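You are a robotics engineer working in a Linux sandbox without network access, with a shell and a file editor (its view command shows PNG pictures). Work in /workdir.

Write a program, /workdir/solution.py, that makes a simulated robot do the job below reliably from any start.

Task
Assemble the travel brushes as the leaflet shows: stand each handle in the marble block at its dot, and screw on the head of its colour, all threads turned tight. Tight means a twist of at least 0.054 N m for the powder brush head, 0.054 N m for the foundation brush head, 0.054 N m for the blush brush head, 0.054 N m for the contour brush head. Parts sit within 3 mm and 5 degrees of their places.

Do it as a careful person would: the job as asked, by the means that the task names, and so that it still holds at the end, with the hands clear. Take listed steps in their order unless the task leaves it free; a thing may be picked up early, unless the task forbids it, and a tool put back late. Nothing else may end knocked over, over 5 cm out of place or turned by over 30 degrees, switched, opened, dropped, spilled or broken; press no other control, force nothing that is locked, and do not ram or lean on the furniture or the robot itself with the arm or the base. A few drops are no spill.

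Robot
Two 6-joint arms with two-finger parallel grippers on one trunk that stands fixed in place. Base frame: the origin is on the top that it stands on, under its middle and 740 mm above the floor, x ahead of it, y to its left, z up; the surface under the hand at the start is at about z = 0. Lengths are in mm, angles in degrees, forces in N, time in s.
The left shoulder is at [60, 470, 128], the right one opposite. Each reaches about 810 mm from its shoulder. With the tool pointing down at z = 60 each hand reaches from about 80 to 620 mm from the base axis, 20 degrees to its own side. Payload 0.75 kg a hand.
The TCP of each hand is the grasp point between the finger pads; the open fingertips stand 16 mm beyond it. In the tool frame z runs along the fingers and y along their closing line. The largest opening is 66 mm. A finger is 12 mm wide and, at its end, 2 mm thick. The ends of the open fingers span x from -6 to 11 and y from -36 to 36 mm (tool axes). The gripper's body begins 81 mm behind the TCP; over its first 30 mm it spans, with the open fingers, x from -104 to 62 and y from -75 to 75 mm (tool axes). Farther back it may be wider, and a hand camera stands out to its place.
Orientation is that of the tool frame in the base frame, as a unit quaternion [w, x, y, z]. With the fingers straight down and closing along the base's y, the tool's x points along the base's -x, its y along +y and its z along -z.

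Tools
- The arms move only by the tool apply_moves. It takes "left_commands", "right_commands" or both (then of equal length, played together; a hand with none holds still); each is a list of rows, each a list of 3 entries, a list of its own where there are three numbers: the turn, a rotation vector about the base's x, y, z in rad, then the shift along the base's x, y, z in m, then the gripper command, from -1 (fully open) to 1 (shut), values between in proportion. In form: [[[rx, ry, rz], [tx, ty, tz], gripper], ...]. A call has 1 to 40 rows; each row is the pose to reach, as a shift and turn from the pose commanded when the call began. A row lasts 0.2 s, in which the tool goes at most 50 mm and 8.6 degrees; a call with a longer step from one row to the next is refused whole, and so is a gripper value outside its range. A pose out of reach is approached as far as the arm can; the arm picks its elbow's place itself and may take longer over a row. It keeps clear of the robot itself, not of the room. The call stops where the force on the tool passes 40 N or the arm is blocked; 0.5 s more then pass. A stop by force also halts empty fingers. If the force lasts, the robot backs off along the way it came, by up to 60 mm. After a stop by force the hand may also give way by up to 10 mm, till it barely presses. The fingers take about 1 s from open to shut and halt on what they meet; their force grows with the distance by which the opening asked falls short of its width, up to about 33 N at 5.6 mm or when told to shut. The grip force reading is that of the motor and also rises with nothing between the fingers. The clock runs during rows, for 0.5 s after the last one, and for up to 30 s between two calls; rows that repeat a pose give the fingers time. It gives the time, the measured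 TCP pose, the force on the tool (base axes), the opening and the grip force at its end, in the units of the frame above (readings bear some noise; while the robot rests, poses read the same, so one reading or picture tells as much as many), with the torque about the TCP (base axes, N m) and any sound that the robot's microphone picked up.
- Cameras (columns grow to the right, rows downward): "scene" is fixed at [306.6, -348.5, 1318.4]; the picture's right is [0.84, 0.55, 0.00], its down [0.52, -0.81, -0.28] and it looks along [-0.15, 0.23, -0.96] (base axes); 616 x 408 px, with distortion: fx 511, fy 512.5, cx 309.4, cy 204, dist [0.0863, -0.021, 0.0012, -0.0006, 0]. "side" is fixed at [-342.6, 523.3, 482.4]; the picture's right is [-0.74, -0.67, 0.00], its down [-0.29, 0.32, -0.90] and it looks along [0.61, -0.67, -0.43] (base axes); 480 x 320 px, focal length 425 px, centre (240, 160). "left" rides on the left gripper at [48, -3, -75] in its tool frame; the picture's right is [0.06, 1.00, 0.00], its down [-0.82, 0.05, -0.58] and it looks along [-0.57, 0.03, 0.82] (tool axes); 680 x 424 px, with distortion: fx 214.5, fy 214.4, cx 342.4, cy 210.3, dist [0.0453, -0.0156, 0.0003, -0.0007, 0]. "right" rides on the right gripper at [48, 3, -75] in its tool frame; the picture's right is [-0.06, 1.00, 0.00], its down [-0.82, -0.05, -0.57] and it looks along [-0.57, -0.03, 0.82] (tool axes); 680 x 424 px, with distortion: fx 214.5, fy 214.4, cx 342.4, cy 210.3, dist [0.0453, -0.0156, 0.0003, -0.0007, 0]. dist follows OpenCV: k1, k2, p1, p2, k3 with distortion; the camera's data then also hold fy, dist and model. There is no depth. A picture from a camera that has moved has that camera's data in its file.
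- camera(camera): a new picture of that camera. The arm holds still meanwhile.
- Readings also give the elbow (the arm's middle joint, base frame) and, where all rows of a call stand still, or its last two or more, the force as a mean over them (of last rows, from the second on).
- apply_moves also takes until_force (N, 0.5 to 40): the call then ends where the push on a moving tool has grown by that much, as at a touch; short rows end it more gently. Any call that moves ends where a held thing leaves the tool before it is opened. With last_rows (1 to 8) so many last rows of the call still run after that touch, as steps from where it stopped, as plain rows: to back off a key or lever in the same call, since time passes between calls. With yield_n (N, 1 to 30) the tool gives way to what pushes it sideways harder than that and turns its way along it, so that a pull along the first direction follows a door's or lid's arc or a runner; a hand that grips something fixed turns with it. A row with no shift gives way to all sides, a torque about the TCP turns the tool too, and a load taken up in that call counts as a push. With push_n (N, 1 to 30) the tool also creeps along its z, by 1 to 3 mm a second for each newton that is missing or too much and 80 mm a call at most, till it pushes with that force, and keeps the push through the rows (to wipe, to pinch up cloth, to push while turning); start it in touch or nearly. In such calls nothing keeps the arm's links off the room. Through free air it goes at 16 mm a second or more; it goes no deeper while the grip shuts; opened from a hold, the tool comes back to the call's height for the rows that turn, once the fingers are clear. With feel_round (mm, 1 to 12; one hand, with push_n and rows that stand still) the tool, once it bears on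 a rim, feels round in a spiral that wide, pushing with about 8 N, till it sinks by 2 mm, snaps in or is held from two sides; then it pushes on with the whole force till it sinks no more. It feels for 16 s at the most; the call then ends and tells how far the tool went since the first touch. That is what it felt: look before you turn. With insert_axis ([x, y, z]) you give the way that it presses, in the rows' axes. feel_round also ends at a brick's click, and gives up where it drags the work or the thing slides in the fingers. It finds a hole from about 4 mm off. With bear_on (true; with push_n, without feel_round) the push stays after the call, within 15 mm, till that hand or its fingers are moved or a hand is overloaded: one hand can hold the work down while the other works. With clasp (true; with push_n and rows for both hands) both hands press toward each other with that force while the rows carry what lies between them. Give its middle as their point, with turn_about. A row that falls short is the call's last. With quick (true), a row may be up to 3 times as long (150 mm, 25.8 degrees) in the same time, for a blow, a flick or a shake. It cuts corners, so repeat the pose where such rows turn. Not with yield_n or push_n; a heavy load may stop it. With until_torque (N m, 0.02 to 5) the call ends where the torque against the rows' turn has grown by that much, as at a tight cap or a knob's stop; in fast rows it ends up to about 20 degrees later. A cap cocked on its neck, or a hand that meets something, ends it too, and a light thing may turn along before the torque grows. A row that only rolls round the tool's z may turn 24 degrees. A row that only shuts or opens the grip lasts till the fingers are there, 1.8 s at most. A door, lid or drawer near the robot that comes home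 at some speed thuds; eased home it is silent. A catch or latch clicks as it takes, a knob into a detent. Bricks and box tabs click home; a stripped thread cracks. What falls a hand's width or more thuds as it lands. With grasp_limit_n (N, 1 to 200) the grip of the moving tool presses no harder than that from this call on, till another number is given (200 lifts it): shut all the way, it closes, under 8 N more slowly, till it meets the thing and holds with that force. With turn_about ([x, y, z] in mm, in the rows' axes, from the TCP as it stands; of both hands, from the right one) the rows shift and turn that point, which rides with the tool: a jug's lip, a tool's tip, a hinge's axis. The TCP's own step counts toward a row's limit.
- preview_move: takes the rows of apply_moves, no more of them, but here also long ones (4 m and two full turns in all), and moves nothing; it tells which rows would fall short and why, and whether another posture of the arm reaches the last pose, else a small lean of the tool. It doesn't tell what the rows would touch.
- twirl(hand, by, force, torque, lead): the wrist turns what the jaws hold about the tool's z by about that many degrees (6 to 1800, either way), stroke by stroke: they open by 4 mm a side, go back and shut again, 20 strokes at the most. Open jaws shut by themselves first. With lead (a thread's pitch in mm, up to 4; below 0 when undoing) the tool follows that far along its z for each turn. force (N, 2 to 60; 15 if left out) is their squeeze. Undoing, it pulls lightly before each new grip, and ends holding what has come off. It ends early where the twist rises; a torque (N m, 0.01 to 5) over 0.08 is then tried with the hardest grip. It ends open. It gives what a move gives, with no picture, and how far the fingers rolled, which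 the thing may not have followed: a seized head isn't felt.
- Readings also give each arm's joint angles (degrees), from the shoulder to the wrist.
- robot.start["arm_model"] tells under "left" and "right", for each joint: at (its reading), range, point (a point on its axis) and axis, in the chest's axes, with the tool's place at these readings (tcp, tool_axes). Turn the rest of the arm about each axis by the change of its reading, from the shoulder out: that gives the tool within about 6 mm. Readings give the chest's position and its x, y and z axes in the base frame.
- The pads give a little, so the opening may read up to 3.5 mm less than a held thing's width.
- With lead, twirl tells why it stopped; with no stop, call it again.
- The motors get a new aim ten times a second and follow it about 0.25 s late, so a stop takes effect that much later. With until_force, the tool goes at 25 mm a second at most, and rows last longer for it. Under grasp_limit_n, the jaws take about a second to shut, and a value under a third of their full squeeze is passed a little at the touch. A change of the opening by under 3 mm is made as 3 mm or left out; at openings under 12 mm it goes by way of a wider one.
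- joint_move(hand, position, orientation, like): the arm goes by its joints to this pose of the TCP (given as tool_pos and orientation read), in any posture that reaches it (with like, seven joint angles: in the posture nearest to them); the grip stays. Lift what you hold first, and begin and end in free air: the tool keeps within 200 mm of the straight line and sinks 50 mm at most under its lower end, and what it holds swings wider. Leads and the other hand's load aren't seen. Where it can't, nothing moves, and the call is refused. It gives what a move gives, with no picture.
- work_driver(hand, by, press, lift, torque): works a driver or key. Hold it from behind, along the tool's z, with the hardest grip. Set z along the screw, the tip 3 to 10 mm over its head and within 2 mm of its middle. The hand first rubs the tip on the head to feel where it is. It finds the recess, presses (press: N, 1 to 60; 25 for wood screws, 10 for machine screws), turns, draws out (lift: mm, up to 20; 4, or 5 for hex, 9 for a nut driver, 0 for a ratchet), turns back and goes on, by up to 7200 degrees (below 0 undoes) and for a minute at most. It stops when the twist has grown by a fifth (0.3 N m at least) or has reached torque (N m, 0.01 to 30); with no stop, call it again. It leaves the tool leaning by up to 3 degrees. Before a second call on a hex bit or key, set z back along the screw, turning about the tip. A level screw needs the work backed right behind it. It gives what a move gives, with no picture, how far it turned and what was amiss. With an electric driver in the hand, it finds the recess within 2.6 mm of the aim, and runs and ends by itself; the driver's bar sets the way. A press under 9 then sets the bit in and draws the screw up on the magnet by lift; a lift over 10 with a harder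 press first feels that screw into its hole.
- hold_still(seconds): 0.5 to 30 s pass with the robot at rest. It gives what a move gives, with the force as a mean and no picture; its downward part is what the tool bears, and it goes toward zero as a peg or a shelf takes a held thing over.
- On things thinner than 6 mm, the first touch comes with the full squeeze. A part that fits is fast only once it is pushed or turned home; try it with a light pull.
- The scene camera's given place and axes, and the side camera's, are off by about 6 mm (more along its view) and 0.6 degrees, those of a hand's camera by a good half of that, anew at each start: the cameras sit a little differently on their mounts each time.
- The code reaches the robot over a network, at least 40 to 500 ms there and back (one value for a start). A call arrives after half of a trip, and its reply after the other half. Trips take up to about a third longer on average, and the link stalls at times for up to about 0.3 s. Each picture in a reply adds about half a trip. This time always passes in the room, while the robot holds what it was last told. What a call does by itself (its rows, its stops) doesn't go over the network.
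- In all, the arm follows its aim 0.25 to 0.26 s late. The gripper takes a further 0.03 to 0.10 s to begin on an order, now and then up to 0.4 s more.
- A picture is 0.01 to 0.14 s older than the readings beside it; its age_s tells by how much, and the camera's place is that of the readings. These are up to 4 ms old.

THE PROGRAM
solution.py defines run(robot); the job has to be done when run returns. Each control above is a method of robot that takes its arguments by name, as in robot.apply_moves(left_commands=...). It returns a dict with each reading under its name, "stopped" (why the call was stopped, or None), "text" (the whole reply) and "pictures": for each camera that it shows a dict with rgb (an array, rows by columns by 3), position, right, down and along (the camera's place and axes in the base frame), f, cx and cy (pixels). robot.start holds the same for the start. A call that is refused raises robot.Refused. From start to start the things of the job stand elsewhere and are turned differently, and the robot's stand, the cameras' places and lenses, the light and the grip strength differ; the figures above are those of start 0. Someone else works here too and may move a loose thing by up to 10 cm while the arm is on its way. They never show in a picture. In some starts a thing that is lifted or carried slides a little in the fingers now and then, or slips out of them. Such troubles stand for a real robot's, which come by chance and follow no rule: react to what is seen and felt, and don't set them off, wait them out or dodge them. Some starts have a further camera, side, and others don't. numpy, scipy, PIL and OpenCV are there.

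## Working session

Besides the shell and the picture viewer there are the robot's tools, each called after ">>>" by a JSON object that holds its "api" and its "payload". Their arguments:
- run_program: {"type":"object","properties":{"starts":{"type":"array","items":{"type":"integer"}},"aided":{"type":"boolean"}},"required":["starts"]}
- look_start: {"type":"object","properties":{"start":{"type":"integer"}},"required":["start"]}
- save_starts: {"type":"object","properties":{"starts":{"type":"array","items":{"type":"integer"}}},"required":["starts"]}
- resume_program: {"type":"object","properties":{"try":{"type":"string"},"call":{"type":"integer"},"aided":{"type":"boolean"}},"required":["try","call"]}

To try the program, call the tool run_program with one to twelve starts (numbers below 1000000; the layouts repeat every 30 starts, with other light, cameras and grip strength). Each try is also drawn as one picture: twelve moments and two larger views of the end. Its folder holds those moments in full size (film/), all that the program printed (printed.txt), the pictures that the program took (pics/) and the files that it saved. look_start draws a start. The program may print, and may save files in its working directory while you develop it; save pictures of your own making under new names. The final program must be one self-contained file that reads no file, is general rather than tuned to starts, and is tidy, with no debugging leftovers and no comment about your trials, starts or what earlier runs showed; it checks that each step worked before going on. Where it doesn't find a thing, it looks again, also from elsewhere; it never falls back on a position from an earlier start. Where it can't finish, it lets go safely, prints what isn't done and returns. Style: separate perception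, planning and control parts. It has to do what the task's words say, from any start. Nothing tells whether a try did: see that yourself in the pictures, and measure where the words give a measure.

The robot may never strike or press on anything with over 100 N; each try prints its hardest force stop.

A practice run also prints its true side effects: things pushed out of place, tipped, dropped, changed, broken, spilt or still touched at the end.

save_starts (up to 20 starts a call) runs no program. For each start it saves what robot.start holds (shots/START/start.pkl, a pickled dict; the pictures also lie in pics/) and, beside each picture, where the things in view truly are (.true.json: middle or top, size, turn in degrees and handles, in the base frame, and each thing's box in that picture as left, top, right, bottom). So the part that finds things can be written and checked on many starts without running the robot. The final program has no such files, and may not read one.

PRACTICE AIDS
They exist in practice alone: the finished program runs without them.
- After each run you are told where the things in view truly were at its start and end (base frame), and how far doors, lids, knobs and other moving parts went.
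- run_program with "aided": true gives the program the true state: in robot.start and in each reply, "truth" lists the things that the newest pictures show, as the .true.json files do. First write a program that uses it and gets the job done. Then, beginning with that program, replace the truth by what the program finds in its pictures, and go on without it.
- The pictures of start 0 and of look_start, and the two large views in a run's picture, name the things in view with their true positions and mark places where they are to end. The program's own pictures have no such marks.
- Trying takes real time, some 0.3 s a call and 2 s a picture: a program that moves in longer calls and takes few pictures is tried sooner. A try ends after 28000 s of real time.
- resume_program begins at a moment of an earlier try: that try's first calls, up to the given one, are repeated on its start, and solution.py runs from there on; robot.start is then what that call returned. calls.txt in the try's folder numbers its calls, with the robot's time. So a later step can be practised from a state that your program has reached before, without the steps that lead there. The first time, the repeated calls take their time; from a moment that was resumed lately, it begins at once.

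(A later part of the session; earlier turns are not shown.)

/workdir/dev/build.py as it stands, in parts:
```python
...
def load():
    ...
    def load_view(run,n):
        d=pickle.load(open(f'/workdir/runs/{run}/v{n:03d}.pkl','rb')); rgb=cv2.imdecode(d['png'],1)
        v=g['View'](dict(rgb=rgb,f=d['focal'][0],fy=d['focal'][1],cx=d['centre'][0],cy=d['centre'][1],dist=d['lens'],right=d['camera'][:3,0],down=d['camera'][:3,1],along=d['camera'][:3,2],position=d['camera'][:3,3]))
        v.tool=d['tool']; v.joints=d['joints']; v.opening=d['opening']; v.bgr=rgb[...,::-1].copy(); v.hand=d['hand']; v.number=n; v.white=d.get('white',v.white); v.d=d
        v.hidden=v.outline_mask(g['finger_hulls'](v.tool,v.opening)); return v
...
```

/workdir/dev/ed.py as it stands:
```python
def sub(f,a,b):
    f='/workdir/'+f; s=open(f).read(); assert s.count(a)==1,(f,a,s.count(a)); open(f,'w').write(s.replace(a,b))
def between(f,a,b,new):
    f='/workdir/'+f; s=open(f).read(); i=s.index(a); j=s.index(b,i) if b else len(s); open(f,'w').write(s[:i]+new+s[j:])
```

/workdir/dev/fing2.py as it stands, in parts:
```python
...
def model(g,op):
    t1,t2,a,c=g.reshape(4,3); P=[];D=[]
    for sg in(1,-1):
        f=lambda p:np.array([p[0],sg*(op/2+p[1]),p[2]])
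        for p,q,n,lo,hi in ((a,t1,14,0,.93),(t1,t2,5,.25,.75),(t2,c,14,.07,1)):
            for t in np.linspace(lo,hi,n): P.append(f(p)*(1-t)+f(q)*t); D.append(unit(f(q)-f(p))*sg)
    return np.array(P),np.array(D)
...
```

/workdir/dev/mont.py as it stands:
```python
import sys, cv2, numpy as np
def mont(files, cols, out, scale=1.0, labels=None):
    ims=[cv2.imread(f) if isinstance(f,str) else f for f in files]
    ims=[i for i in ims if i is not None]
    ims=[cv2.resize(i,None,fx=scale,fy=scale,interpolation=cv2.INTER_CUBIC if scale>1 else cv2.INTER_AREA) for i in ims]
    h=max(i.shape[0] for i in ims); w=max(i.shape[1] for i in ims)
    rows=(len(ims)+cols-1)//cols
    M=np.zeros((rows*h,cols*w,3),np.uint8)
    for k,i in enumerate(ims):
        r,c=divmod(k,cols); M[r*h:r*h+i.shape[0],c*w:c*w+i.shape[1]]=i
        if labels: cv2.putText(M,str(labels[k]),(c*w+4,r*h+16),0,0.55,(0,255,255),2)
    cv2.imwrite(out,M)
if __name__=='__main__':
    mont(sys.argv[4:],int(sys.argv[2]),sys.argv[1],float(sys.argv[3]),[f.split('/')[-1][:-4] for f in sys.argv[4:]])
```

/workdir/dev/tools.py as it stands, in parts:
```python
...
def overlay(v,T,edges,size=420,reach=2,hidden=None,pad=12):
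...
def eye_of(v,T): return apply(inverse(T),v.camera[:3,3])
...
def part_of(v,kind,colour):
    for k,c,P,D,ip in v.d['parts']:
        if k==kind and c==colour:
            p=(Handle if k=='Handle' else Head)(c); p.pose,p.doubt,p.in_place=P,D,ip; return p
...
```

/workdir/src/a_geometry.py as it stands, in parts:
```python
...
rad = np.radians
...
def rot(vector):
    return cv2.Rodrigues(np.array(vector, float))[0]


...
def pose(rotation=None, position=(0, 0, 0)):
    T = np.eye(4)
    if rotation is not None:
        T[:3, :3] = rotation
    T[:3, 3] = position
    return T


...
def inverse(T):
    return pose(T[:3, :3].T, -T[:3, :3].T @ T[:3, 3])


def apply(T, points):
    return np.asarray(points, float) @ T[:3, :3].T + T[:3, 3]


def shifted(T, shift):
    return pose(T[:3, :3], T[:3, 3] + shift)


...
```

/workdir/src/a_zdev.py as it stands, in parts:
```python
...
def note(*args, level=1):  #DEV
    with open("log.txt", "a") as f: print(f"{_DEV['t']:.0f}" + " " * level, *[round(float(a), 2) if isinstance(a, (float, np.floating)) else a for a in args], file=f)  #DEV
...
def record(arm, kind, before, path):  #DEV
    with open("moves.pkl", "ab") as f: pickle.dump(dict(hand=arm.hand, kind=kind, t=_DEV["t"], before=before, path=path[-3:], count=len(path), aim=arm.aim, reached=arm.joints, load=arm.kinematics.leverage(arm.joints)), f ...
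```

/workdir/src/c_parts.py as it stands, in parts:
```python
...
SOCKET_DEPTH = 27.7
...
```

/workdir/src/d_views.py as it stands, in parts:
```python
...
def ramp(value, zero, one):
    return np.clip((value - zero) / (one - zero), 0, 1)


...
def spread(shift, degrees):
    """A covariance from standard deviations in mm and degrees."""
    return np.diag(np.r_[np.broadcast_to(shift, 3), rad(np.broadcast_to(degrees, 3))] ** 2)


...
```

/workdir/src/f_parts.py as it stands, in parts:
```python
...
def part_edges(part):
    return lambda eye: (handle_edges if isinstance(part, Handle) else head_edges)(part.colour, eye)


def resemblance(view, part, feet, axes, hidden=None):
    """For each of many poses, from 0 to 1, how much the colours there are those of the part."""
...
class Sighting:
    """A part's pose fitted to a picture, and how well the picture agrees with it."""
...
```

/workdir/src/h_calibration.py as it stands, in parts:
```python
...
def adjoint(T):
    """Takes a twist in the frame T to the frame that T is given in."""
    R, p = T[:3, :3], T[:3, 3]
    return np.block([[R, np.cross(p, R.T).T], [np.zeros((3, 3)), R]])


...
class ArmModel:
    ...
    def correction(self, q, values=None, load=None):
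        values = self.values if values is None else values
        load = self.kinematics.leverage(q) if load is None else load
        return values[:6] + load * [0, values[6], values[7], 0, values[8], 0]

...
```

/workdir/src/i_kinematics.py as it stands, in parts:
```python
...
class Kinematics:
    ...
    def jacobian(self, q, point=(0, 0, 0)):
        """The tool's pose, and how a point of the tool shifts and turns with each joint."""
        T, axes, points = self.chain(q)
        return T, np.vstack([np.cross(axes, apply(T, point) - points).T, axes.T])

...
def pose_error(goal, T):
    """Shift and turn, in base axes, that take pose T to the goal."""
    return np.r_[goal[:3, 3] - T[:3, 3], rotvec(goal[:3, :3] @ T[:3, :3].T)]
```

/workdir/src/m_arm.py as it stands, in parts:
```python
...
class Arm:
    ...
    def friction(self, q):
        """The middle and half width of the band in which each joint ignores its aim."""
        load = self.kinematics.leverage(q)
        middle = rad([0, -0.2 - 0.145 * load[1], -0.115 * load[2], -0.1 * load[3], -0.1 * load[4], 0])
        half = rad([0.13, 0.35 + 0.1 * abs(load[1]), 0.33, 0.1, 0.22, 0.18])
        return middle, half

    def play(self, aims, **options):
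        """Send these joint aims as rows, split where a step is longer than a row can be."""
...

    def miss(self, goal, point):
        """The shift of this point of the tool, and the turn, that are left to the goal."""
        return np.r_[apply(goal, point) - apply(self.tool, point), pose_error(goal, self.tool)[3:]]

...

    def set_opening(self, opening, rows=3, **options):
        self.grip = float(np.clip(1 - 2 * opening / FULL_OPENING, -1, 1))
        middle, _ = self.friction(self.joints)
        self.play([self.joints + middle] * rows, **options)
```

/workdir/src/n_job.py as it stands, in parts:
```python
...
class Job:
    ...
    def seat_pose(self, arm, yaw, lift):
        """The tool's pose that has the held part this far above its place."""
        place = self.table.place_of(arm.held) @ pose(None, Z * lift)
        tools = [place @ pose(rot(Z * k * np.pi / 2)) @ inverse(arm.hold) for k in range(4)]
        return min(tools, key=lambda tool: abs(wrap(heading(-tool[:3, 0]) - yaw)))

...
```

```bash
cd /workdir; cat src/n_job.py dev/exp4.py dev/tools.py dev/build.py dev/fake.py dev/t_fake.py dev/vm.py
```

```text
# ======================================================================================
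# Control: the job
# ======================================================================================


class Job:
    def __init__(self, robot):
        self.robot = robot
        self.table = Table()
        self.left, self.right = self.arms = Arm(robot, "left"), Arm(robot, "right")
        for arm, other in (self.arms, self.arms[::-1]):
            arm.planner = Planner(arm, other, self.table)

    def travel(self, arm, q, ignore=()):
        arm.follow(arm.planner.route(q, ignore))

    def park(self, arm):
        side = SIDE[arm.hand]
        self.travel(arm, arm.planner.posture(pose(downward(rad(-20 * side)), (330, 370 * side, 215))))

    def get_bearings(self):
        scene = [View(self.robot.start["pictures"]["scene"])]
        self.table.leaflet = find_leaflet(scene)
        for arm in self.arms:
            arm.take_aim()
            self.park(arm)
            view = arm.picture()
            fit = fit_fingers(view, arm.kinematics.forward(view.joints), arm.opening)
            note("fingers", fit.share, (inverse(fit.pose) @ view.camera)[:3, 3])  #DEV
            arm.model.set_seat(fit, view.camera)
        scene = [View(self.robot.camera(camera="scene")["pictures"]["scene"])]
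        self.table.leaflet = find_leaflet(scene)
        calibration = Calibration({arm.hand: arm.model for arm in self.arms})
        views = []
        for arm in self.arms:
            side, whites = SIDE[arm.hand], []
            for yaw, pitch, distance in ((-85, 25, 310), (-90, 5, 240), (-150, 10, 210), (-75, 35, 190), (-10, 10, 210), (-45, 0, 180)):
                middle = np.array([250.0, 30.0, BLOCK_TOP]) if self.table.block is None else self.table.block[:3, 3]
                for back in (0, 30, 60, 100):
                    q = arm.planner.vantage(middle + Y * side * back, rad(yaw * side), rad(pitch), distance)
                    if q is not None:
                        break
                else:
                    continue
                self.travel(arm, q)
                view = arm.look()
                fit = search_block(view)
                views.append((arm, view))
                note("block", fit and (fit.matched, round(fit.share, 2), fit.pose[:3, 3], np.degrees(heading(fit.pose[:3, 0])).round(1)))  #DEV
                if fit:
                    if not calibration.places:
                        calibration.new_place(fit.pose)
                    calibration.add(arm.hand, view, fit)
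                    self.table.set_block(flat_pose(*fit.pose[:2, 3], BLOCK_TOP, heading(fit.pose[:3, 0])))
                    whites.append(marble_colour(view, fit.pose))
            arm.white = np.median(whites, axis=0)
            note("white", np.array(whites).ravel())  #DEV
            calibration.refit()
            self.park(arm)
        self.table.set_block(calibration.block())
        for arm, view in views:
            view.camera = arm.model.tool(view.joints) @ arm.model.mount()
        self.table.leaflet = find_leaflet(scene + [view for _, view in views])

    # ---- looking

    def other(self, arm):
        return self.left if arm is self.right else self.right

    def see_part(self, arm, part, slack, view=None):
        """Bring a part's pose up to date. It may have shifted by `slack` against this hand's reckoning."""
        view = view or arm.look()
        doubt = part.doubt + spread(slack, slack / 8)
        sighting = follow_part(view, part, doubt, hidden_by(view, self.table.parts, part))
        if sighting.edges < 0.3:
            raise Trouble(f"{part} is not where it was")
        part.pose, part.doubt = sighting.pose, sighting.covariance

    def see_held(self, arm, view):
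        """Bring the hold on a part up to date. It counts as unchanged unless a slide fits clearly better."""
        part = arm.held
        part.pose = view.tool @ arm.hold
        to_part = adjoint(inverse(arm.hold))
        still, slid = (follow_part(view, part, part.doubt + to_part @ slack @ to_part.T)
                       for slack in (spread(0.05, 0.05), spread([2.0, 0.05, 3.0], [0.1, 2.5, 0.1])))
        sighting = slid if slid.edges > still.edges + 0.12 else still
        arm.hold, part.doubt = inverse(view.tool) @ sighting.pose, sighting.covariance
        part.pose = arm.tool @ arm.hold
        note("hold", "SLID" * (sighting is slid), arm.hold[:3, 3], arm.hold[:3, 2] * 57.3)  #DEV

    def see_block(self, view, slack):
        fit = follow_block(view, self.table.block, slack, self.table.parts)
        if fit is None:
            raise Trouble("the block is not where it was")
        self.table.set_block(fit.pose)

    # ---- taking

    def shut_on(self, arm, part):
        arm.set_opening(0.0)
        note("grip", arm.hand, arm.opening)  #DEV
        if abs(arm.opening - (2 * part.radius - 1)) > 3:
            raise Trouble(f"the fingers missed {part}")
        hold = inverse(arm.tool) @ part.pose
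        axis = unit(hold[:3, 2] * [1, 0, 1])
        R = turn_onto(hold[:3, 2], axis) @ hold[:3, :3]
        if part.square:
            R = R @ rot(Z * wrap(heading(R.T @ Y), np.pi / 2))
        note("hold before centring", hold[:3, 3], hold[:3, 2])  #DEV
        arm.held, arm.hold = part, pose(R, hold[:3, 3] * [1, 0, 1])
        part.doubt = part.doubt + spread(0.3, 0.3)

    def take_lying(self, arm, part):
        for lean in rad([0, 7, 14, 20]):
            goal = side_grip(part, lean)
            q = arm.planner.posture(backed(goal, 55), None, rad(6))
            if q is not None and arm.planner.clearance(q, arm.planner.shape(38), [part])[0] > 15:
                break
        else:
            raise Trouble(f"no grip on {part}")
        note("lean", np.degrees(lean))  #DEV
        self.travel(arm, q)
        self.see_part(arm, part, 6.0)
        arm.grip = 1 - 2 * 38 / FULL_OPENING
        arm.move(backed(side_grip(part, lean), 25))
        self.see_part(arm, part, 0.5)
        arm.move(side_grip(part, lean), step=10)
        arm.settle(side_grip(part, lean), tolerance=(1, 1, 1.2), tries=3)
        self.shut_on(arm, part)
        arm.move(backed(arm.tool, 35), step=12)
        self.see_held(arm, arm.look())

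    def take_upright(self, arm, part, yaw, opening, stations):
        """Close in on an upright part by way of these stations, and grip it from above."""
        self.travel(arm, arm.planner.posture(backed(top_grip(part, yaw), *stations[0])))
        self.see_part(arm, part, 7.0)
        arm.grip = 1 - 2 * opening / FULL_OPENING
        for station in stations[1:]:
            arm.move(backed(top_grip(part, yaw), *station), step=15)
            self.see_part(arm, part, 0.4)
        arm.move(top_grip(part, yaw), step=12)
        self.see_part(arm, part, 0.3)
        arm.settle(top_grip(part, yaw), tolerance=(0.6, 0.6, 2.0))
        self.shut_on(arm, part)

    def hand_over(self, giver, taker):
        part = giver.held
        goal, seed = offering(giver.hand, giver.hold)
        self.travel(giver, giver.planner.posture(goal, seed))
        self.see_held(giver, giver.look())
        giver.settle(offering(giver.hand, giver.hold)[0], tolerance=(3, 3, 3), tries=2)
        giver.held = None
        self.take_upright(taker, part, rad(90) * SIDE[giver.hand], 44, [(15, 70), (3, 32)])
        giver.set_opening(40)
        giver.move(backed(giver.tool, 70))
        self.see_held(taker, taker.look())
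        self.park(giver)

    # ---- placing

    def seat_pose(self, arm, yaw, lift):
        """The tool's pose that has the held part this far above its place."""
        place = self.table.place_of(arm.held) @ pose(None, Z * lift)
        tools = [place @ pose(rot(Z * k * np.pi / 2)) @ inverse(arm.hold) for k in range(4)]
        return min(tools, key=lambda tool: abs(wrap(heading(-tool[:3, 0]) - yaw)))

    def stand_handle(self, arm):
        handle = arm.held
        for turn in rad([90, -90]):
            yaw = heading(self.table.block[:3, 0]) + turn
            q = arm.planner.posture(self.seat_pose(arm, yaw, SOCKET_DEPTH + 45))
            if q is not None and abs(q[5]) < rad(165):
                break
        self.travel(arm, q)
        for slack, gap in ((7.0, 12.0), (1.5, 3.0)):
            view = arm.look()
            self.see_held(arm, view)
            self.see_block(view, slack)
            arm.move(self.seat_pose(arm, yaw, SOCKET_DEPTH + gap), step=12)
        butt = arm.hold[:3, 3]
        arm.settle(self.seat_pose(arm, yaw, SOCKET_DEPTH + 3), butt)
        for lift in (SOCKET_DEPTH - 10, -3):
            arm.move(self.seat_pose(arm, yaw, lift), step=3, rest=2)
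            at = apply(inverse(self.table.place_of(handle)) @ arm.tool, butt)
            note("insert", lift, at, arm.reply[arm.hand + "_contact_force"])  #DEV
            if at[2] > max(lift, 0) + 6:
                arm.look()  #DEV
                raise Trouble(f"{handle} does not go into its socket")
        arm.set_opening(0.0, rows=1)
        arm.look()  #DEV
        arm.set_opening(30)
        arm.held, handle.in_place = None, True
        handle.pose = self.table.place_of(handle)
        arm.move(backed(arm.tool, 55), step=15)
        arm.grip = -1.0
        handle.doubt = spread([0.5, 0.5, 0.5], [0.5, 0.5, 2.0])
        view = arm.look()
        self.see_block(view, 2.0)
        self.see_part(arm, handle, 0.1, view)
        tell(self.robot.camera(camera="scene"), handle)  #DEV

    def over_stud(self, arm, yaw, gap, aside=0.0):
        """The tool's pose that has the held head this far above the tip of its handle's stud."""
        tip = apply(self.table.handles[arm.held.colour].pose, Z * HANDLE_LENGTH)
        up = self.table.block[:3, 2]
        R = turn_onto(Z, up) @ downward(yaw)
        R = turn_onto(R @ arm.hold[:3, 2], up) @ R
        return pose(R, tip + up * gap + R @ (X * aside - arm.hold[:3, 3]))

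    def set_head(self, arm):
        head = arm.held
        handle = self.table.handles[head.colour]
        for turn in rad([90, -90]):
            yaw = heading(self.table.block[:3, 0]) + turn
            q = arm.planner.posture(self.over_stud(arm, yaw, 40))
            if q is not None and abs(q[5]) < rad(165):
                break
        self.travel(arm, q)
        for slack, station in ((7.0, (12, -14)), (1.5, (4, 0))):
            view = arm.look()
            self.see_held(arm, view)
            self.see_block(view, slack)
            handle.doubt = spread([0.6, 0.6, 0.3], [0.4, 0.4, 2.0])
            self.see_part(arm, handle, 0.1, view)
            arm.move(self.over_stud(arm, yaw, *station), step=12)
        arm.settle(self.over_stud(arm, yaw, 3), arm.hold[:3, 3])
        return yaw
def from_truth(job):
    T=truths(job.robot.start)
    for p in job.table.parts:
        t=T[true_name(p)]; c=np.array(t['centre'])
        if isinstance(p,Handle):
            h=rot(Z*rad(t['yaw']+90))@X; p.pose=part_pose(c-h*42.5,h)
        else: p.pose=part_pose(np.r_[c[:2],4.],Z)
        p.doubt=resting_doubt(p,p.pose,2.0)
def state(job,R,head,tag,look=True):
    h=job.table.handles[head.colour]
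    note(tag,'foot',apply(inverse(h.pose)@R.tool,R.hold[:3,3])-Z*78,'j6',np.degrees(R.joints[5]),'lag',np.degrees(R.aim-R.joints),'F',R.reply['right_contact_force'],'M',R.reply['right_torque'],R.opening)
    if look:
        r=job.robot.camera(camera='right'); tell(r,head,h)
def run(robot):
    job=Job(Counting(robot)); job.get_bearings(); from_truth(job); checkpoint(job,'bearings')
    L,R=job.arms
    for c,h in job.table.handles.items():
        note('=====',c); job.take_lying(L,h); job.hand_over(L,R); job.stand_handle(R); job.park(R); checkpoint(job,c)
    for c,head in job.table.heads.items():
        note('===== head',c)
        job.take_upright(R,head,rad(30),48,[(62,50),(50,0)]); R.move(backed(R.tool,70)); job.see_held(R,R.look())
        yaw=job.set_head(R); checkpoint(job,'head_'+c); state(job,R,head,'hover')
        R.move(job.over_stud(R,yaw,-6),step=2,rest=2); state(job,R,head,'pressed'); R.look()
        if c=='purple':
            for stroke in range(6):
                for k in range(4):
                    q=R.joints.copy(); R.play([R.aim+rad([0,0,0,0,0,15])*i for i in(1,2,3,3)]); state(job,R,head,'turn',k==3)
                R.grip=1-2*30/66; R.play([R.aim]*2); R.play([R.aim-rad([0,0,0,0,0,180])]); R.grip=1.; R.play([R.aim]*3)
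            R.set_opening(34)
        else:
            for k in range(7 if c=='teal' else 2):
                r=job.robot.twirl(hand='right',lead=1.25,**dict(teal=dict(by=360),pink=dict(by=1800,torque=.07),black=dict(by=1800,torque=.15))[c]); R.read(r)
                note('TWIRL',r['stopped'],'|',' '.join(l for l in r['text'].split('\n') if not l.startswith(('left_','right_','chest','truth')))[:500],[k for k in r if not k.startswith(('left','right'))] if k==0 else ''); state(job,R,head,'twirled'); R.look()
                if r['stopped']: break
            R.grip=1-2*34/66; R.take_aim()
        R.held=None; head.in_place=True; R.move(backed(R.tool,65),step=15); R.grip=-1.; R.look(); state(job,R,head,'left')
    job.park(R)
import sys; sys.path.insert(0,'/workdir/dev')
import build,cv2,numpy as np,json,pickle,glob
from mont import mont
g=build.load(); globals().update(g)
def truth(s): return {t['name']:t for f in glob.glob(f'/workdir/shots/{s%30}/pics/*.true.json') for t in json.load(open(f))['things']}
HEADN=dict(pink='powder',teal='foundation',black='blush',purple='contour')
def overlay(v,T,edges,size=420,reach=2,hidden=None,pad=12):
    px=v.project(apply(T,edges.points)); f,n,ins,fd=locate_edges(v,T,edges,reach,hidden)
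    ok=v.shows(px,None) | True
    lo=np.maximum(px.min(0)-pad,0); hi=np.minimum(px.max(0)+pad,[680,424]); c=(lo+hi)/2; s=size/max(hi-lo)
    M=np.array([[s,0,size/2-s*c[0]],[0,s,size/2-s*c[1]]])
    im=cv2.warpAffine(v.bgr,M,(size,size),flags=cv2.INTER_CUBIC)
    P=lambda p:tuple(np.round((M@np.r_[p,1])*4).astype(int))
    for p,q,a,b in zip(px,f,ins,fd):
        if a: cv2.circle(im,P(p),5,(0,255,0) if b and np.linalg.norm(p-q)<.7 else (0,0,255),-1,cv2.LINE_AA,2)
        if b and np.linalg.norm(p-q)>=.7: cv2.line(im,P(p),P(q),(0,255,255),1,cv2.LINE_AA,2)
    return im
def eye_of(v,T): return apply(inverse(T),v.camera[:3,3])
def lying(c,yaw):
    h=rot(Z*rad(yaw))@X; return pose(np.c_[Z,np.cross(h,Z),h],np.array(c)-h*42.5)
def part_of(v,kind,colour):
    for k,c,P,D,ip in v.d['parts']:
        if k==kind and c==colour:
            p=(Handle if k=='Handle' else Head)(c); p.pose,p.doubt,p.in_place=P,D,ip; return p
def crop(v,box,s=4):
    return cv2.resize(v.bgr[box[1]:box[3],box[0]:box[2]],None,fx=s,fy=s,interpolation=cv2.INTER_CUBIC)
import re
def followed(run):
    """(view number, kind, colour) of each follow in a run's log"""
    out=[];n=None
    for l in open(f'/workdir/runs/{run}/log.txt'):
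        m=re.search(r'view (\d+)',l); n=int(m[1]) if m else n
        m=re.search(r'follow the (\w+) (\w+)',l)
        if m and (n,m[2].capitalize(),m[1]) not in out: out.append((n,m[2].capitalize(),m[1]))
    return out
def show_fits(items,cols=6,size=280):
    """the pose as it stood at the next view, drawn on each view"""
    ims=[];lab=[]
    for run,n in items:
        v=load_view(run,n); k,c=[f[1:] for f in followed(run) if f[0]==n][-1]
        try: w=load_view(run,n+1)
        except FileNotFoundError: w=v
        p=part_of(w,k,c)
        if c in v.d['held'] and k.lower() in v.d['held']: p.pose=v.tool@inverse(w.tool)@p.pose if w.hand==v.hand else part_of(v,k,c).pose
        ims.append(overlay(v,p.pose,part_edges(p)(eye_of(v,p.pose)),size)); lab.append(n)
    mont(ims,cols,'/workdir/view/m.png',1,lab)
def moves(run):
    out=[]
    with open(f'/workdir/runs/{run}/moves.pkl','rb') as f:
        while True:
            try: out.append(pickle.load(f))
            except EOFError: return out
def plot(series,size=(500,330),title=''):
    """series: (xs, ys, colour, joined)"""
    im=np.full((size[1],size[0],3),255,np.uint8); A=np.vstack([np.c_[s[0],s[1]] for s in series]); lo,hi=A.min(0),A.max(0); lo,hi=lo-.06*(hi-lo)-1e-6,hi+.06*(hi-lo)+1e-6
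    P=lambda x,y:(int((x-lo[0])/(hi[0]-lo[0])*size[0]),int((hi[1]-y)/(hi[1]-lo[1])*size[1]))
    for ax in(0,1):
        r=(hi[ax]-lo[ax])/6; st=10**np.floor(np.log10(r)); st*=min((1,2,5,10),key=lambda k:abs(k*st-r))
        for t in np.arange(np.ceil(lo[ax]/st),hi[ax]/st)*st:
            a,b=(P(t,lo[1]),P(t,hi[1])) if ax==0 else (P(lo[0],t),P(hi[0],t)); cv2.line(im,a,b,(220,220,220)); cv2.putText(im,f'{t:.3g}',(a[0]+2,a[1]-3),0,.38,(0,0,0))
    for xs,ys,c,j in series:
        pts=[P(x,y) for x,y in zip(xs,ys)]
        for p in pts: cv2.circle(im,p,2,c,-1)
        if j: cv2.polylines(im,[np.array(pts)],False,c)
    cv2.putText(im,title,(50,16),0,.5,(0,0,0)); return im
import glob,sys,re
def source(extra=(),final=False):
    parts=[open(f).read() for f in sorted(glob.glob('/workdir/src/*.py'))+list(extra)]
    if final: parts=[''.join(l for l in p.splitlines(True) if not l.rstrip().endswith('#DEV')) for p in parts]
    return '\n\n'.join(p.strip('\n')+'\n' for p in parts if p.strip())
def load():
    g={}
    for f in sorted(glob.glob('/workdir/src/*.py')): exec(compile(open(f).read(),f,'exec'),g)
    g['note']=lambda *a,level=1: print(*a) if level<=g.get('LEVEL',1) else None
    import pickle,cv2
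    def load_view(run,n):
        d=pickle.load(open(f'/workdir/runs/{run}/v{n:03d}.pkl','rb')); rgb=cv2.imdecode(d['png'],1)
        v=g['View'](dict(rgb=rgb,f=d['focal'][0],fy=d['focal'][1],cx=d['centre'][0],cy=d['centre'][1],dist=d['lens'],right=d['camera'][:3,0],down=d['camera'][:3,1],along=d['camera'][:3,2],position=d['camera'][:3,3]))
        v.tool=d['tool']; v.joints=d['joints']; v.opening=d['opening']; v.bgr=rgb[...,::-1].copy(); v.hand=d['hand']; v.number=n; v.white=d.get('white',v.white); v.d=d
        v.hidden=v.outline_mask(g['finger_hulls'](v.tool,v.opening)); return v
    g['load_view']=load_view
    return g
if __name__=='__main__':
    import base64,zlib
    a=sys.argv[1:]; s=source([x for x in a if x.endswith('.py')],'final' in a)
    for x in a:
        if x.endswith('.pkl'): s+='\nSAVED=%r\n'%base64.b64encode(zlib.compress(open(x,'rb').read()))
    open('/workdir/solution.py','w').write(s)
"""A kinematic stand-in for the robot: catches crashes in planning code."""
from tools import *
class Fake:
    class Refused(Exception): pass
    def __init__(s,n):
        s.start=pickle.load(open(f'/workdir/shots/{n}/start.pkl','rb')); s.state=dict(s.start); s.start['truth']=list(truth(n).values())
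        s.K={h:Kinematics(s.start['arm_model'][h],np.array(s.start['chest position'])) for h in('left','right')}
        s.q={h:s.K[h].home.copy() for h in s.K}; s.t=0
    def reply(s):
        for h in s.K:
            T=s.K[h].forward(s.q[h]); x,y,z,w=Rotation.from_matrix(T[:3,:3]).as_quat()
            s.state.update({h+'_tool_pos':T[:3,3],h+'_orientation':[w,x,y,z],h+'_joint angles':np.insert(np.degrees(s.q[h]),2,0)})
        s.state['time']=s.t; return dict(s.state)
    def joint_move(s,hand,position,orientation,like): return s.reply()
    def apply_moves(s,**k):
        for h in s.K:
            if h+'_commands' in k:
                T=s.K[h].forward(s.q[h])
                for r,t,gr in k[h+'_commands']: s.q[h]=s.K[h].solve(pose(rot(r)@T[:3,:3],T[:3,3]+np.array(t)*1000),s.q[h]); s.t+=.2
                s.state[h+'_opening']=33*(1-gr)
        s.t+=.7; return s.reply()
    def twirl(s,**k): return dict(s.reply(),stopped="x",text="")
    def camera(s,camera): return dict(pictures={camera:s.start['pictures'][camera]})
"""Runs an experiment's motions on the stand-in with perception stubbed out."""
import sys,time; from fake import *
import os; os.chdir('/tmp')
exec(open('/workdir/'+sys.argv[1]).read(),g)
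g['keep']=lambda *a:None; g['checkpoint']=lambda *a:None; g['LEVEL']=int(os.environ.get('LEVEL',0))
class J(g['Job']):
    def get_bearings(s):
        T=truths(s.robot.start); B=T['marble block']; s.table.block=flat_pose(*B['centre'][:2],36,rad(B['yaw'])); L=T['leaflet']; s.table.leaflet=flat_pose(*L['centre'][:2],0,rad(L['yaw']+90))@pose(None,[-96,0,0])
        for a in s.arms:
            a.model.seat=pose(None,[48,0,-75]); a.friction=lambda q:(np.zeros(6),np.zeros(6)); s.park(a)
    def see_part(s,*a): pass
    def see_held(s,*a): pass
    def see_block(s,*a): pass
    def shut_on(s,arm,part):
        so=arm.set_opening; arm.set_opening=lambda o:so(2*part.radius-1); print('gap',arm.hand,part,round(arm.planner.clearance(arm.joints,arm.planner.shape(),[part])[0]),np.degrees(arm.joints).round()); super().shut_on(arm,part); arm.set_opening=so
g['Job']=J
for n in sys.argv[2:]:
    f=Fake(int(n)); t=time.time()
    try: g['run'](f)
    except Trouble as e: print('TROUBLE',e)
    print(n,'sim',round(f.t),'cpu',round(time.time()-t))
import sys; sys.path.insert(0,'/workdir/dev')
import build,cv2,numpy as np
from mont import mont
g=build.load()
run=sys.argv[1]; cols=int(sys.argv[2]); sc=float(sys.argv[3]); crop=None; ns=[]
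for a in sys.argv[4:]:
    if ':' in a: crop=[int(x) for x in a.split(':')]
    else: ns.append(int(a))
ims=[g['load_view'](run,n).bgr for n in ns]
if crop: ims=[i[crop[1]:crop[3],crop[0]:crop[2]] for i in ims]
mont(ims,cols,'/workdir/view/m.png',sc,ns)
```

```bash
cd /workdir; cat dev/ed.py; cat > /tmp/e.py <<'EOF'
import sys; sys.path.insert(0,'/workdir/dev')
from ed import *
f='src/m_arm.py'
between(f,'    def miss(self, goal, point):','    def set_opening(','''    def miss(self, goal, point=(0, 0, 0)):
        """The shift of this point of the tool, and the turn, that are left to the goal, in the tool's axes."""
        tool = self.tool
        return (np.array([apply(goal, point) - apply(tool, point), pose_error(goal, tool)[3:]]) @ tool[:3, :3]).ravel()

    def nudge(self, goal, point, wrist_only):
        """A short step, made as a change of the present aims. The wrist's joints stick the least."""
        T, J = self.kinematics.jacobian(self.joints + self.model.correction(self.joints), point)
        J, miss = np.kron(np.eye(2), T[:3, :3].T) @ J, self.miss(goal, point)
        if wrist_only:
            change = np.r_[0, 0, 0, np.linalg.lstsq(J[[0, 1, 5], 3:], miss[[0, 1, 5]], rcond=None)[0]]
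        else:
            change = np.linalg.lstsq(J, miss, rcond=None)[0]
        half = self.friction(self.joints)[1]
        take_up = (np.sign(change) * half - self.slack) * ramp(np.abs(change), rad(0.02), rad(0.08))
        before = self.joints  #DEV
        self.play([self.aim + change + 0.85 * take_up])
        record(self, "wrist" if wrist_only else "settle", before, [before + change])  #DEV
        note("nudge", self.hand, "w" * wrist_only, miss[:3], self.miss(goal, point) * [1, 1, 1, 57.3, 57.3, 57.3], level=2)  #DEV

    def settle(self, goal, point=(0, 0, 0), across=0.5, along=2.5, tries=5):
        """Work off what friction leaves of the way to the goal, for one point of the tool."""
        for _ in range(tries):
            miss = self.miss(goal, point)
            sideways = np.hypot(*miss[:2])
            if sideways < across and abs(miss[2]) < along:
                break
            self.nudge(goal, point, sideways < 4.0 and abs(miss[2]) < along)

''')
sub(f,"middle = rad([0, -0.2 - 0.145 * load[1], -0.115 * load[2], -0.1 * load[3], -0.1 * load[4], 0])","middle = rad([0, -0.186 * load[1], -0.094 - 0.066 * load[2], -0.1 * load[3], -0.1 * load[4], 0])")
sub(f,"half = rad([0.13, 0.35 + 0.1 * abs(load[1]), 0.33, 0.1, 0.22, 0.18])","half = rad([0.12, 0.4 + 0.097 * abs(load[1]), 0.33, 0.1, 0.2, 0.15])")
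f='src/n_job.py'
sub(f,"tolerance=(1, 1, 1.2), tries=3)","across=1.2, along=1.5, tries=3)")
sub(f,"tolerance=(0.6, 0.6, 2.0))","across=0.7)")
sub(f,"tolerance=(3, 3, 3), tries=2)","across=5, along=5, tries=2)")
sub(f,"arm.settle(self.seat_pose(arm, yaw, SOCKET_DEPTH + 3), butt)","arm.settle(self.seat_pose(arm, yaw, SOCKET_DEPTH + 3), butt, across=0.8, along=3.0)")
between(f,'        sighting = slid if slid.edges','        arm.hold, part.doubt = inverse(view.tool)','''        sighting = slid if slid.edges > still.edges + 0.12 else still
        if sighting.edges < 0.6:
            swung = search_held(view, part, arm.hold)
            sighting = swung if swung.merit > 1.25 * sighting.merit else sighting
            note("SWUNG" * (sighting is swung), swung.colours, swung.edges)  #DEV
''')
open('src/h_tracking.py','a').write('''

def search_held(view, part, hold):
    """Find a part between the pads, however far it has swung and slid in their plane."""
    pads = np.array([0.0, 0.0, 6.0])
    holds = np.array([pose(None, pads) @ pose(rot(Y * swing), (x, 0, z)) @ pose(None, -pads) @ hold
                      for swing in rad(np.arange(-60, 61, 3)) for x in range(-12, 13, 3) for z in range(-12, 13, 3)])
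    poses = view.tool @ holds
    scores = resemblance(view, part, poses[:, :3, 3], poses[:, :3, 2])
    sightings = []
    for _ in range(5):
        best = scores.argmax()
        to_part = adjoint(inverse(holds[best]))
        doubt = to_part @ spread([3.0, 0.3, 3.0], [0.3, 4.0, 0.3]) @ to_part.T
        sightings.append(Sighting(view, part, poses[best], doubt, (8, 5, 3, 2)))
        scores[np.abs(holds - holds[best]).max((1, 2)) < 3] *= 0.7
    return max(sightings, key=lambda sighting: sighting.merit)
''')
EOF
python3 /tmp/e.py; cat > /tmp/t.py <<'EOF'
import sys; sys.path.insert(0,'/workdir/dev')
from tools import *
import time
run='011_start7'
ims=[]
for n in (39,40):
    v=load_view(run,n); p=part_of(v,'Handle','purple'); hold=inverse(v.tool)@p.pose
    t=time.time(); s=search_held(v,p,hold); print(time.time()-t,s.colours,s.edges,(inverse(v.tool)@s.pose)[:3,2:].T, hold[:3,2:].T, np.sqrt(np.diag(s.covariance)))
    ims.append(overlay(v,s.pose,part_edges(p)(eye_of(v,s.pose)),400))
mont(ims,2,'/workdir/view/m.png',1,[39,40])
EOF
python3 /tmp/t.py
```

```text
def sub(f,a,b):
    f='/workdir/'+f; s=open(f).read(); assert s.count(a)==1,(f,a,s.count(a)); open(f,'w').write(s.replace(a,b))
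def between(f,a,b,new):
    f='/workdir/'+f; s=open(f).read(); i=s.index(a); j=s.index(b,i) if b else len(s); open(f,'w').write(s[:i]+new+s[j:])
0.19246602058410645 0.925 0.6875 [[  0.71   0.     0.71]
 [-12.07  -0.    -3.62]] [[  1.    -0.     0.01]
 [-21.85  -0.13  11.16]] [0.96 0.14 0.11 0.   0.01 0.01]
0.217118501663208 0.6013437 0.5862068965517241 [[  0.93  -0.     0.37]
 [-26.05   0.56  14.02]] [[  0.99  -0.01   0.12]
 [-25.98   0.52  14.12]] [1.04 0.16 0.22 0.   0.02 0.  ]
```

View /workdir/view/m.png

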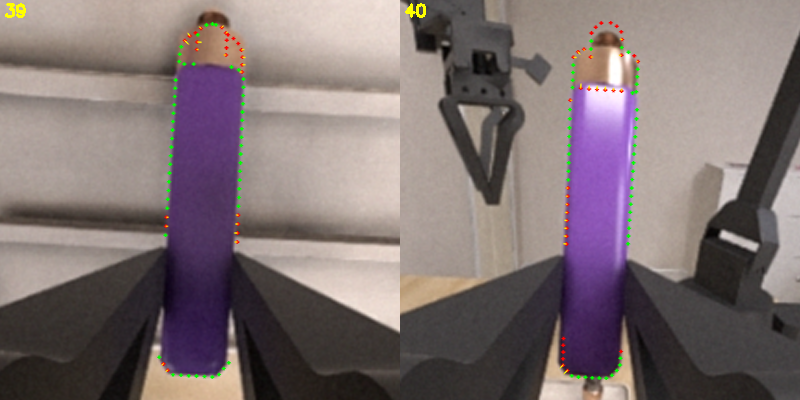

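```bash
cd /workdir; cat > /tmp/e.py <<'EOF'
import sys; sys.path.insert(0,'/workdir/dev')
from ed import *
between('src/h_tracking.py','def search_held(',None,'''def search_held(view, part, hold):
    """Find a part between the pads, however far it has swung and slid in their plane."""
    def sight(guess, reaches):
        to_part = adjoint(inverse(guess) @ view.tool)
        return Sighting(view, part, guess, to_part @ spread([5.0, 0.3, 5.0], [0.3, 4.0, 0.3]) @ to_part.T, reaches)

    sightings = []
    for swing in rad(np.arange(-60, 61, 6)):
        poses = np.array([view.tool @ pose(rot(Y * swing), (x, 0, z + 8)) @ shifted(hold, -8 * Z)
                          for x in range(-14, 15, 2) for z in range(-14, 15, 2)])
        scores = resemblance(view, part, poses[:, :3, 3], poses[:, :3, 2])
        weights = np.maximum(scores - 0.85 * scores.max(), 1e-12)
        sightings.append(sight(pose(poses[0, :3, :3], weights @ poses[:, :3, 3] / weights.sum()), (12, 8, 5, 3, 2)))
    sightings.sort(key=lambda sighting: -sighting.merit)
    return max((sight(sighting.pose, (8, 5, 3, 2, 2)) for sighting in sightings[:4]),
               key=lambda sighting: sighting.edges * (0.3 + sighting.colours))
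''')
EOF
python3 /tmp/e.py; python3 /tmp/t.py
```

```text
0.7881708145141602 0.925 0.8705882352941177 [[  0.82   0.01   0.58]
 [-18.6   -0.22   3.97]] [[  1.    -0.     0.01]
 [-21.85  -0.13  11.16]] [0.79 0.11 0.1  0.   0.01 0.01]
0.7912032604217529 0.7148758 0.8214285714285714 [[  0.85   0.     0.53]
 [-21.22   0.16   7.14]] [[  0.99  -0.01   0.12]
 [-25.98   0.52  14.12]] [0.8  0.14 0.14 0.   0.01 0.01]
```

View /workdir/view/m.png

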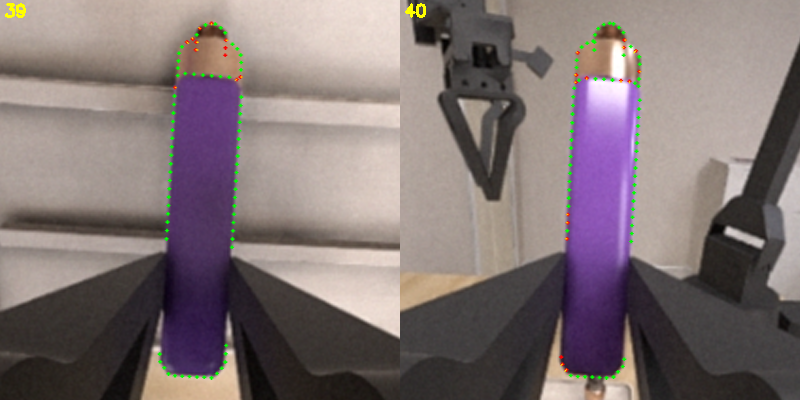

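```bash
cd /workdir; cat > /tmp/e.py <<'EOF'
import sys; sys.path.insert(0,'/workdir/dev')
from ed import *
sub('dev/exp4.py','def run(robot):\n','''def run(robot):
    try: run1(robot)
    except Exception:
        import traceback; note(traceback.format_exc())
def run1(robot):
''')
sub('dev/exp4.py',"for c,h in job.table.handles.items():\n","for c,h in list(job.table.handles.items())[:3]:\n")
sub('dev/exp4.py',"for c,head in job.table.heads.items():\n","for c,head in list(job.table.heads.items())[:3]:\n")
EOF
python3 /tmp/e.py; python3 dev/t_fake.py dev/exp4.py 9 2>&1 | tail -22; python3 dev/build.py dev/exp4.py
```

```text
gap left the teal handle 11 [  57.   -8.  141.   -0.   47. -119.]
gap right the teal handle 13 [ 65.  13.  66.   0. 101. -25.]
gap left the pink handle 10 [  65.    5.  124.   -0.   50. -111.]
gap right the pink handle 13 [ 65.  13.  66.   0. 101. -25.]
gap left the purple handle 13 [  61.   -1.  133.   -0.   48. -115.]
gap right the purple handle 13 [ 65.  13.  66.   0. 101. -25.]
gap right the teal head 11 [ 52.  -5. 138.   0.  47.  22.]
gap right the pink head 11 [ 28.  -3. 135.  -0.  48.  -2.]
gap right the purple head 11 [ 36. -14. 147.   0.  47.   6.]
9 sim 353 cpu 7
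```

>>> {"api": "run_program", "payload": {"starts": [9,20,7], "aided": true}}

```text
start 9: the program ran to its end; ended at 142 s after 64 calls; force stops 0; side effects: br teal is still touched; picture: runs/016_start9/film.png
truly, at the start (base frame, mm): marble block middle [217.0, -24.0, 18.0], turned 20.0 degrees; pink brush handle middle [217.0, 183.0, 19.0], turned -86.0 degrees; teal brush handle middle [211.0, 273.0, 19.0], turned -86.0 degrees; black brush handle middle [220.0, 138.0, 19.0], turned -86.0 degrees; purple brush handle middle [214.0, 228.0, 19.0], turned -86.0 degrees; powder brush head middle [294.0, -343.0, 33.0], turned -83.0 degrees; foundation brush head middle [215.0, -272.0, 30.0], turned -83.0 degrees; blush brush head middle [285.0, -263.0, 29.0], turned -83.0 degrees; contour brush head middle [225.0, -351.0, 26.0], turned -83.0 degrees; brush head tray middle [255.0, -307.0, 6.0], turned -83.0 degrees; leaflet middle [503.0, -71.0, 133.0], turned -90.0 degrees; handle tray middle [217.0, 205.0, 6.0], turned -86.0 degrees; lilac pyjama shorts middle [289.0, 474.0, 34.0], its own corners (two of the hem, then the upper outer ends) [[279.0, 428.0, 1.0], [408.0, 437.0, 1.0], [407.0, 542.0, 5.0], [259.0, 567.0, 2.0]], the middle of its top edge [365.0, 494.0, 1.0], 18% lying open
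truly, at the end (base frame, mm): marble block middle [217.0, -24.0, 18.0], turned 20.0 degrees; pink brush handle middle [217.0, 183.0, 19.0], turned -86.0 degrees; teal brush handle middle [188.0, -33.0, 54.0], turned -160.0 degrees; black brush handle middle [220.0, 138.0, 19.0], turned -86.0 degrees; purple brush handle middle [214.0, 228.0, 19.0], turned -86.0 degrees; powder brush head middle [294.0, -343.0, 33.0], turned -83.0 degrees; foundation brush head middle [215.0, -272.0, 30.0], turned -83.0 degrees; blush brush head middle [285.0, -263.0, 29.0], turned -83.0 degrees; contour brush head middle [225.0, -351.0, 26.0], turned -83.0 degrees; lilac pyjama shorts middle [289.0, 474.0, 34.0], its own corners (two of the hem, then the upper outer ends) [[279.0, 428.0, 1.0], [408.0, 437.0, 1.0], [407.0, 542.0, 5.0], [259.0, 567.0, 2.0]], the middle of its top edge [365.0, 494.0, 1.0], 18% lying open; handle tray middle [217.0, 205.0, 6.0], turned -86.0 degrees; brush head tray middle [255.0, -307.0, 6.0], turned -83.0 degrees; leaflet middle [503.0, -71.0, 133.0], turned -90.0 degrees

start 20: the program ran to its end; ended at 93 s after 52 calls; force stops 0; side effects: br teal is still touched; picture: runs/016_start20/film.png
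truly, at the start (base frame, mm): marble block middle [209.0, -31.0, 18.0], turned 16.0 degrees; pink brush handle middle [197.0, 183.0, 19.0], turned -121.0 degrees; teal brush handle middle [243.0, 260.0, 19.0], turned -121.0 degrees; black brush handle middle [173.0, 144.0, 19.0], turned -121.0 degrees; purple brush handle middle [220.0, 221.0, 19.0], turned -121.0 degrees; powder brush head middle [291.0, -310.0, 33.0], turned -83.0 degrees; foundation brush head middle [211.0, -240.0, 30.0], turned -83.0 degrees; blush brush head middle [280.0, -231.0, 29.0], turned -83.0 degrees; contour brush head middle [221.0, -319.0, 26.0], turned -83.0 degrees; handle tray middle [210.0, 201.0, 6.0], turned -121.0 degrees; leaflet middle [476.0, -81.0, 133.0], turned -98.0 degrees; brush head tray middle [251.0, -275.0, 6.0], turned -83.0 degrees; lilac pyjama shorts middle [289.0, 474.0, 34.0], its own corners (two of the hem, then the upper outer ends) [[279.0, 428.0, 1.0], [408.0, 437.0, 1.0], [407.0, 541.0, 5.0], [259.0, 567.0, 2.0]], the middle of its top edge [365.0, 494.0, 1.0], 18% lying open
truly, at the end (base frame, mm): marble block middle [209.0, -31.0, 18.0], turned 16.0 degrees; pink brush handle middle [197.0, 183.0, 19.0], turned -121.0 degrees; teal brush handle middle [244.0, -90.0, 241.0], turned -179.0 degrees; black brush handle middle [173.0, 144.0, 19.0], turned -121.0 degrees; purple brush handle middle [220.0, 221.0, 19.0], turned -121.0 degrees; powder brush head middle [291.0, -310.0, 33.0], turned -83.0 degrees; foundation brush head middle [211.0, -240.0, 30.0], turned -83.0 degrees; blush brush head middle [280.0, -231.0, 29.0], turned -83.0 degrees; contour brush head middle [221.0, -319.0, 26.0], turned -83.0 degrees; leaflet middle [476.0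, -81.0, 133.0], turned -98.0 degrees; brush head tray middle [251.0, -275.0, 6.0], turned -83.0 degrees; handle tray middle [210.0, 201.0, 6.0], turned -121.0 degrees

start 7: the program ran to its end; ended at 140 s after 75 calls; force stops 0; side effects: none; picture: runs/016_start7/film.png
truly, at the start (base frame, mm): marble block middle [227.0, -28.0, 18.0], turned -174.0 degrees; pink brush handle middle [209.0, 185.0, 19.0], turned -86.0 degrees; teal brush handle middle [203.0, 275.0, 19.0], turned -86.0 degrees; black brush handle middle [212.0, 140.0, 19.0], turned -86.0 degrees; purple brush handle middle [206.0, 230.0, 19.0], turned -86.0 degrees; powder brush head middle [296.0, -328.0, 33.0], turned -94.0 degrees; foundation brush head middle [232.0, -244.0, 30.0], turned -94.0 degrees; blush brush head middle [301.0, -248.0, 29.0], turned -94.0 degrees; contour brush head middle [226.0, -324.0, 26.0], turned -94.0 degrees; leaflet middle [504.0, -28.0, 133.0], turned -101.0 degrees; brush head tray middle [264.0, -286.0, 6.0], turned -94.0 degrees; handle tray middle [209.0, 207.0, 6.0], turned -86.0 degrees; lilac pyjama shorts middle [289.0, 474.0, 34.0], its own corners (two of the hem, then the upper outer ends) [[279.0, 428.0, 1.0], [408.0, 437.0, 1.0], [407.0, 541.0, 5.0], [259.0, 567.0, 2.0]], the middle of its top edge [365.0, 494.0, 1.0], 18% lying open
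truly, at the end (base frame, mm): marble block middle [227.0, -28.0, 18.0], turned -174.0 degrees; pink brush handle middle [209.0, 185.0, 19.0], turned -86.0 degrees; teal brush handle middle [258.0, -24.0, 51.0], turned 7.0 degrees; black brush handle middle [212.0, 140.0, 19.0], turned -86.0 degrees; purple brush handle middle [206.0, 230.0, 19.0], turned -86.0 degrees; powder brush head middle [296.0, -328.0, 33.0], turned -94.0 degrees; foundation brush head middle [232.0, -244.0, 30.0], turned -94.0 degrees; blush brush head middle [301.0, -248.0, 29.0], turned -94.0 degrees; contour brush head middle [226.0, -324.0, 26.0], turned -94.0 degrees; handle tray middle [209.0, 207.0, 6.0], turned -86.0 degrees; brush head tray middle [264.0, -286.0, 6.0], turned -94.0 degrees; lilac pyjama shorts middle [289.0, 474.0, 34.0], its own corners (two of the hem, then the upper outer ends) [[279.0, 428.0, 1.0], [408.0, 437.0, 1.0], [407.0, 541.0, 5.0], [259.0, 567.0, 2.0]], the middle of its top edge [365.0, 494.0, 1.0], 18% lying open; leaflet middle [504.0, -28.0, 133.0], turned -101.0 degrees
```

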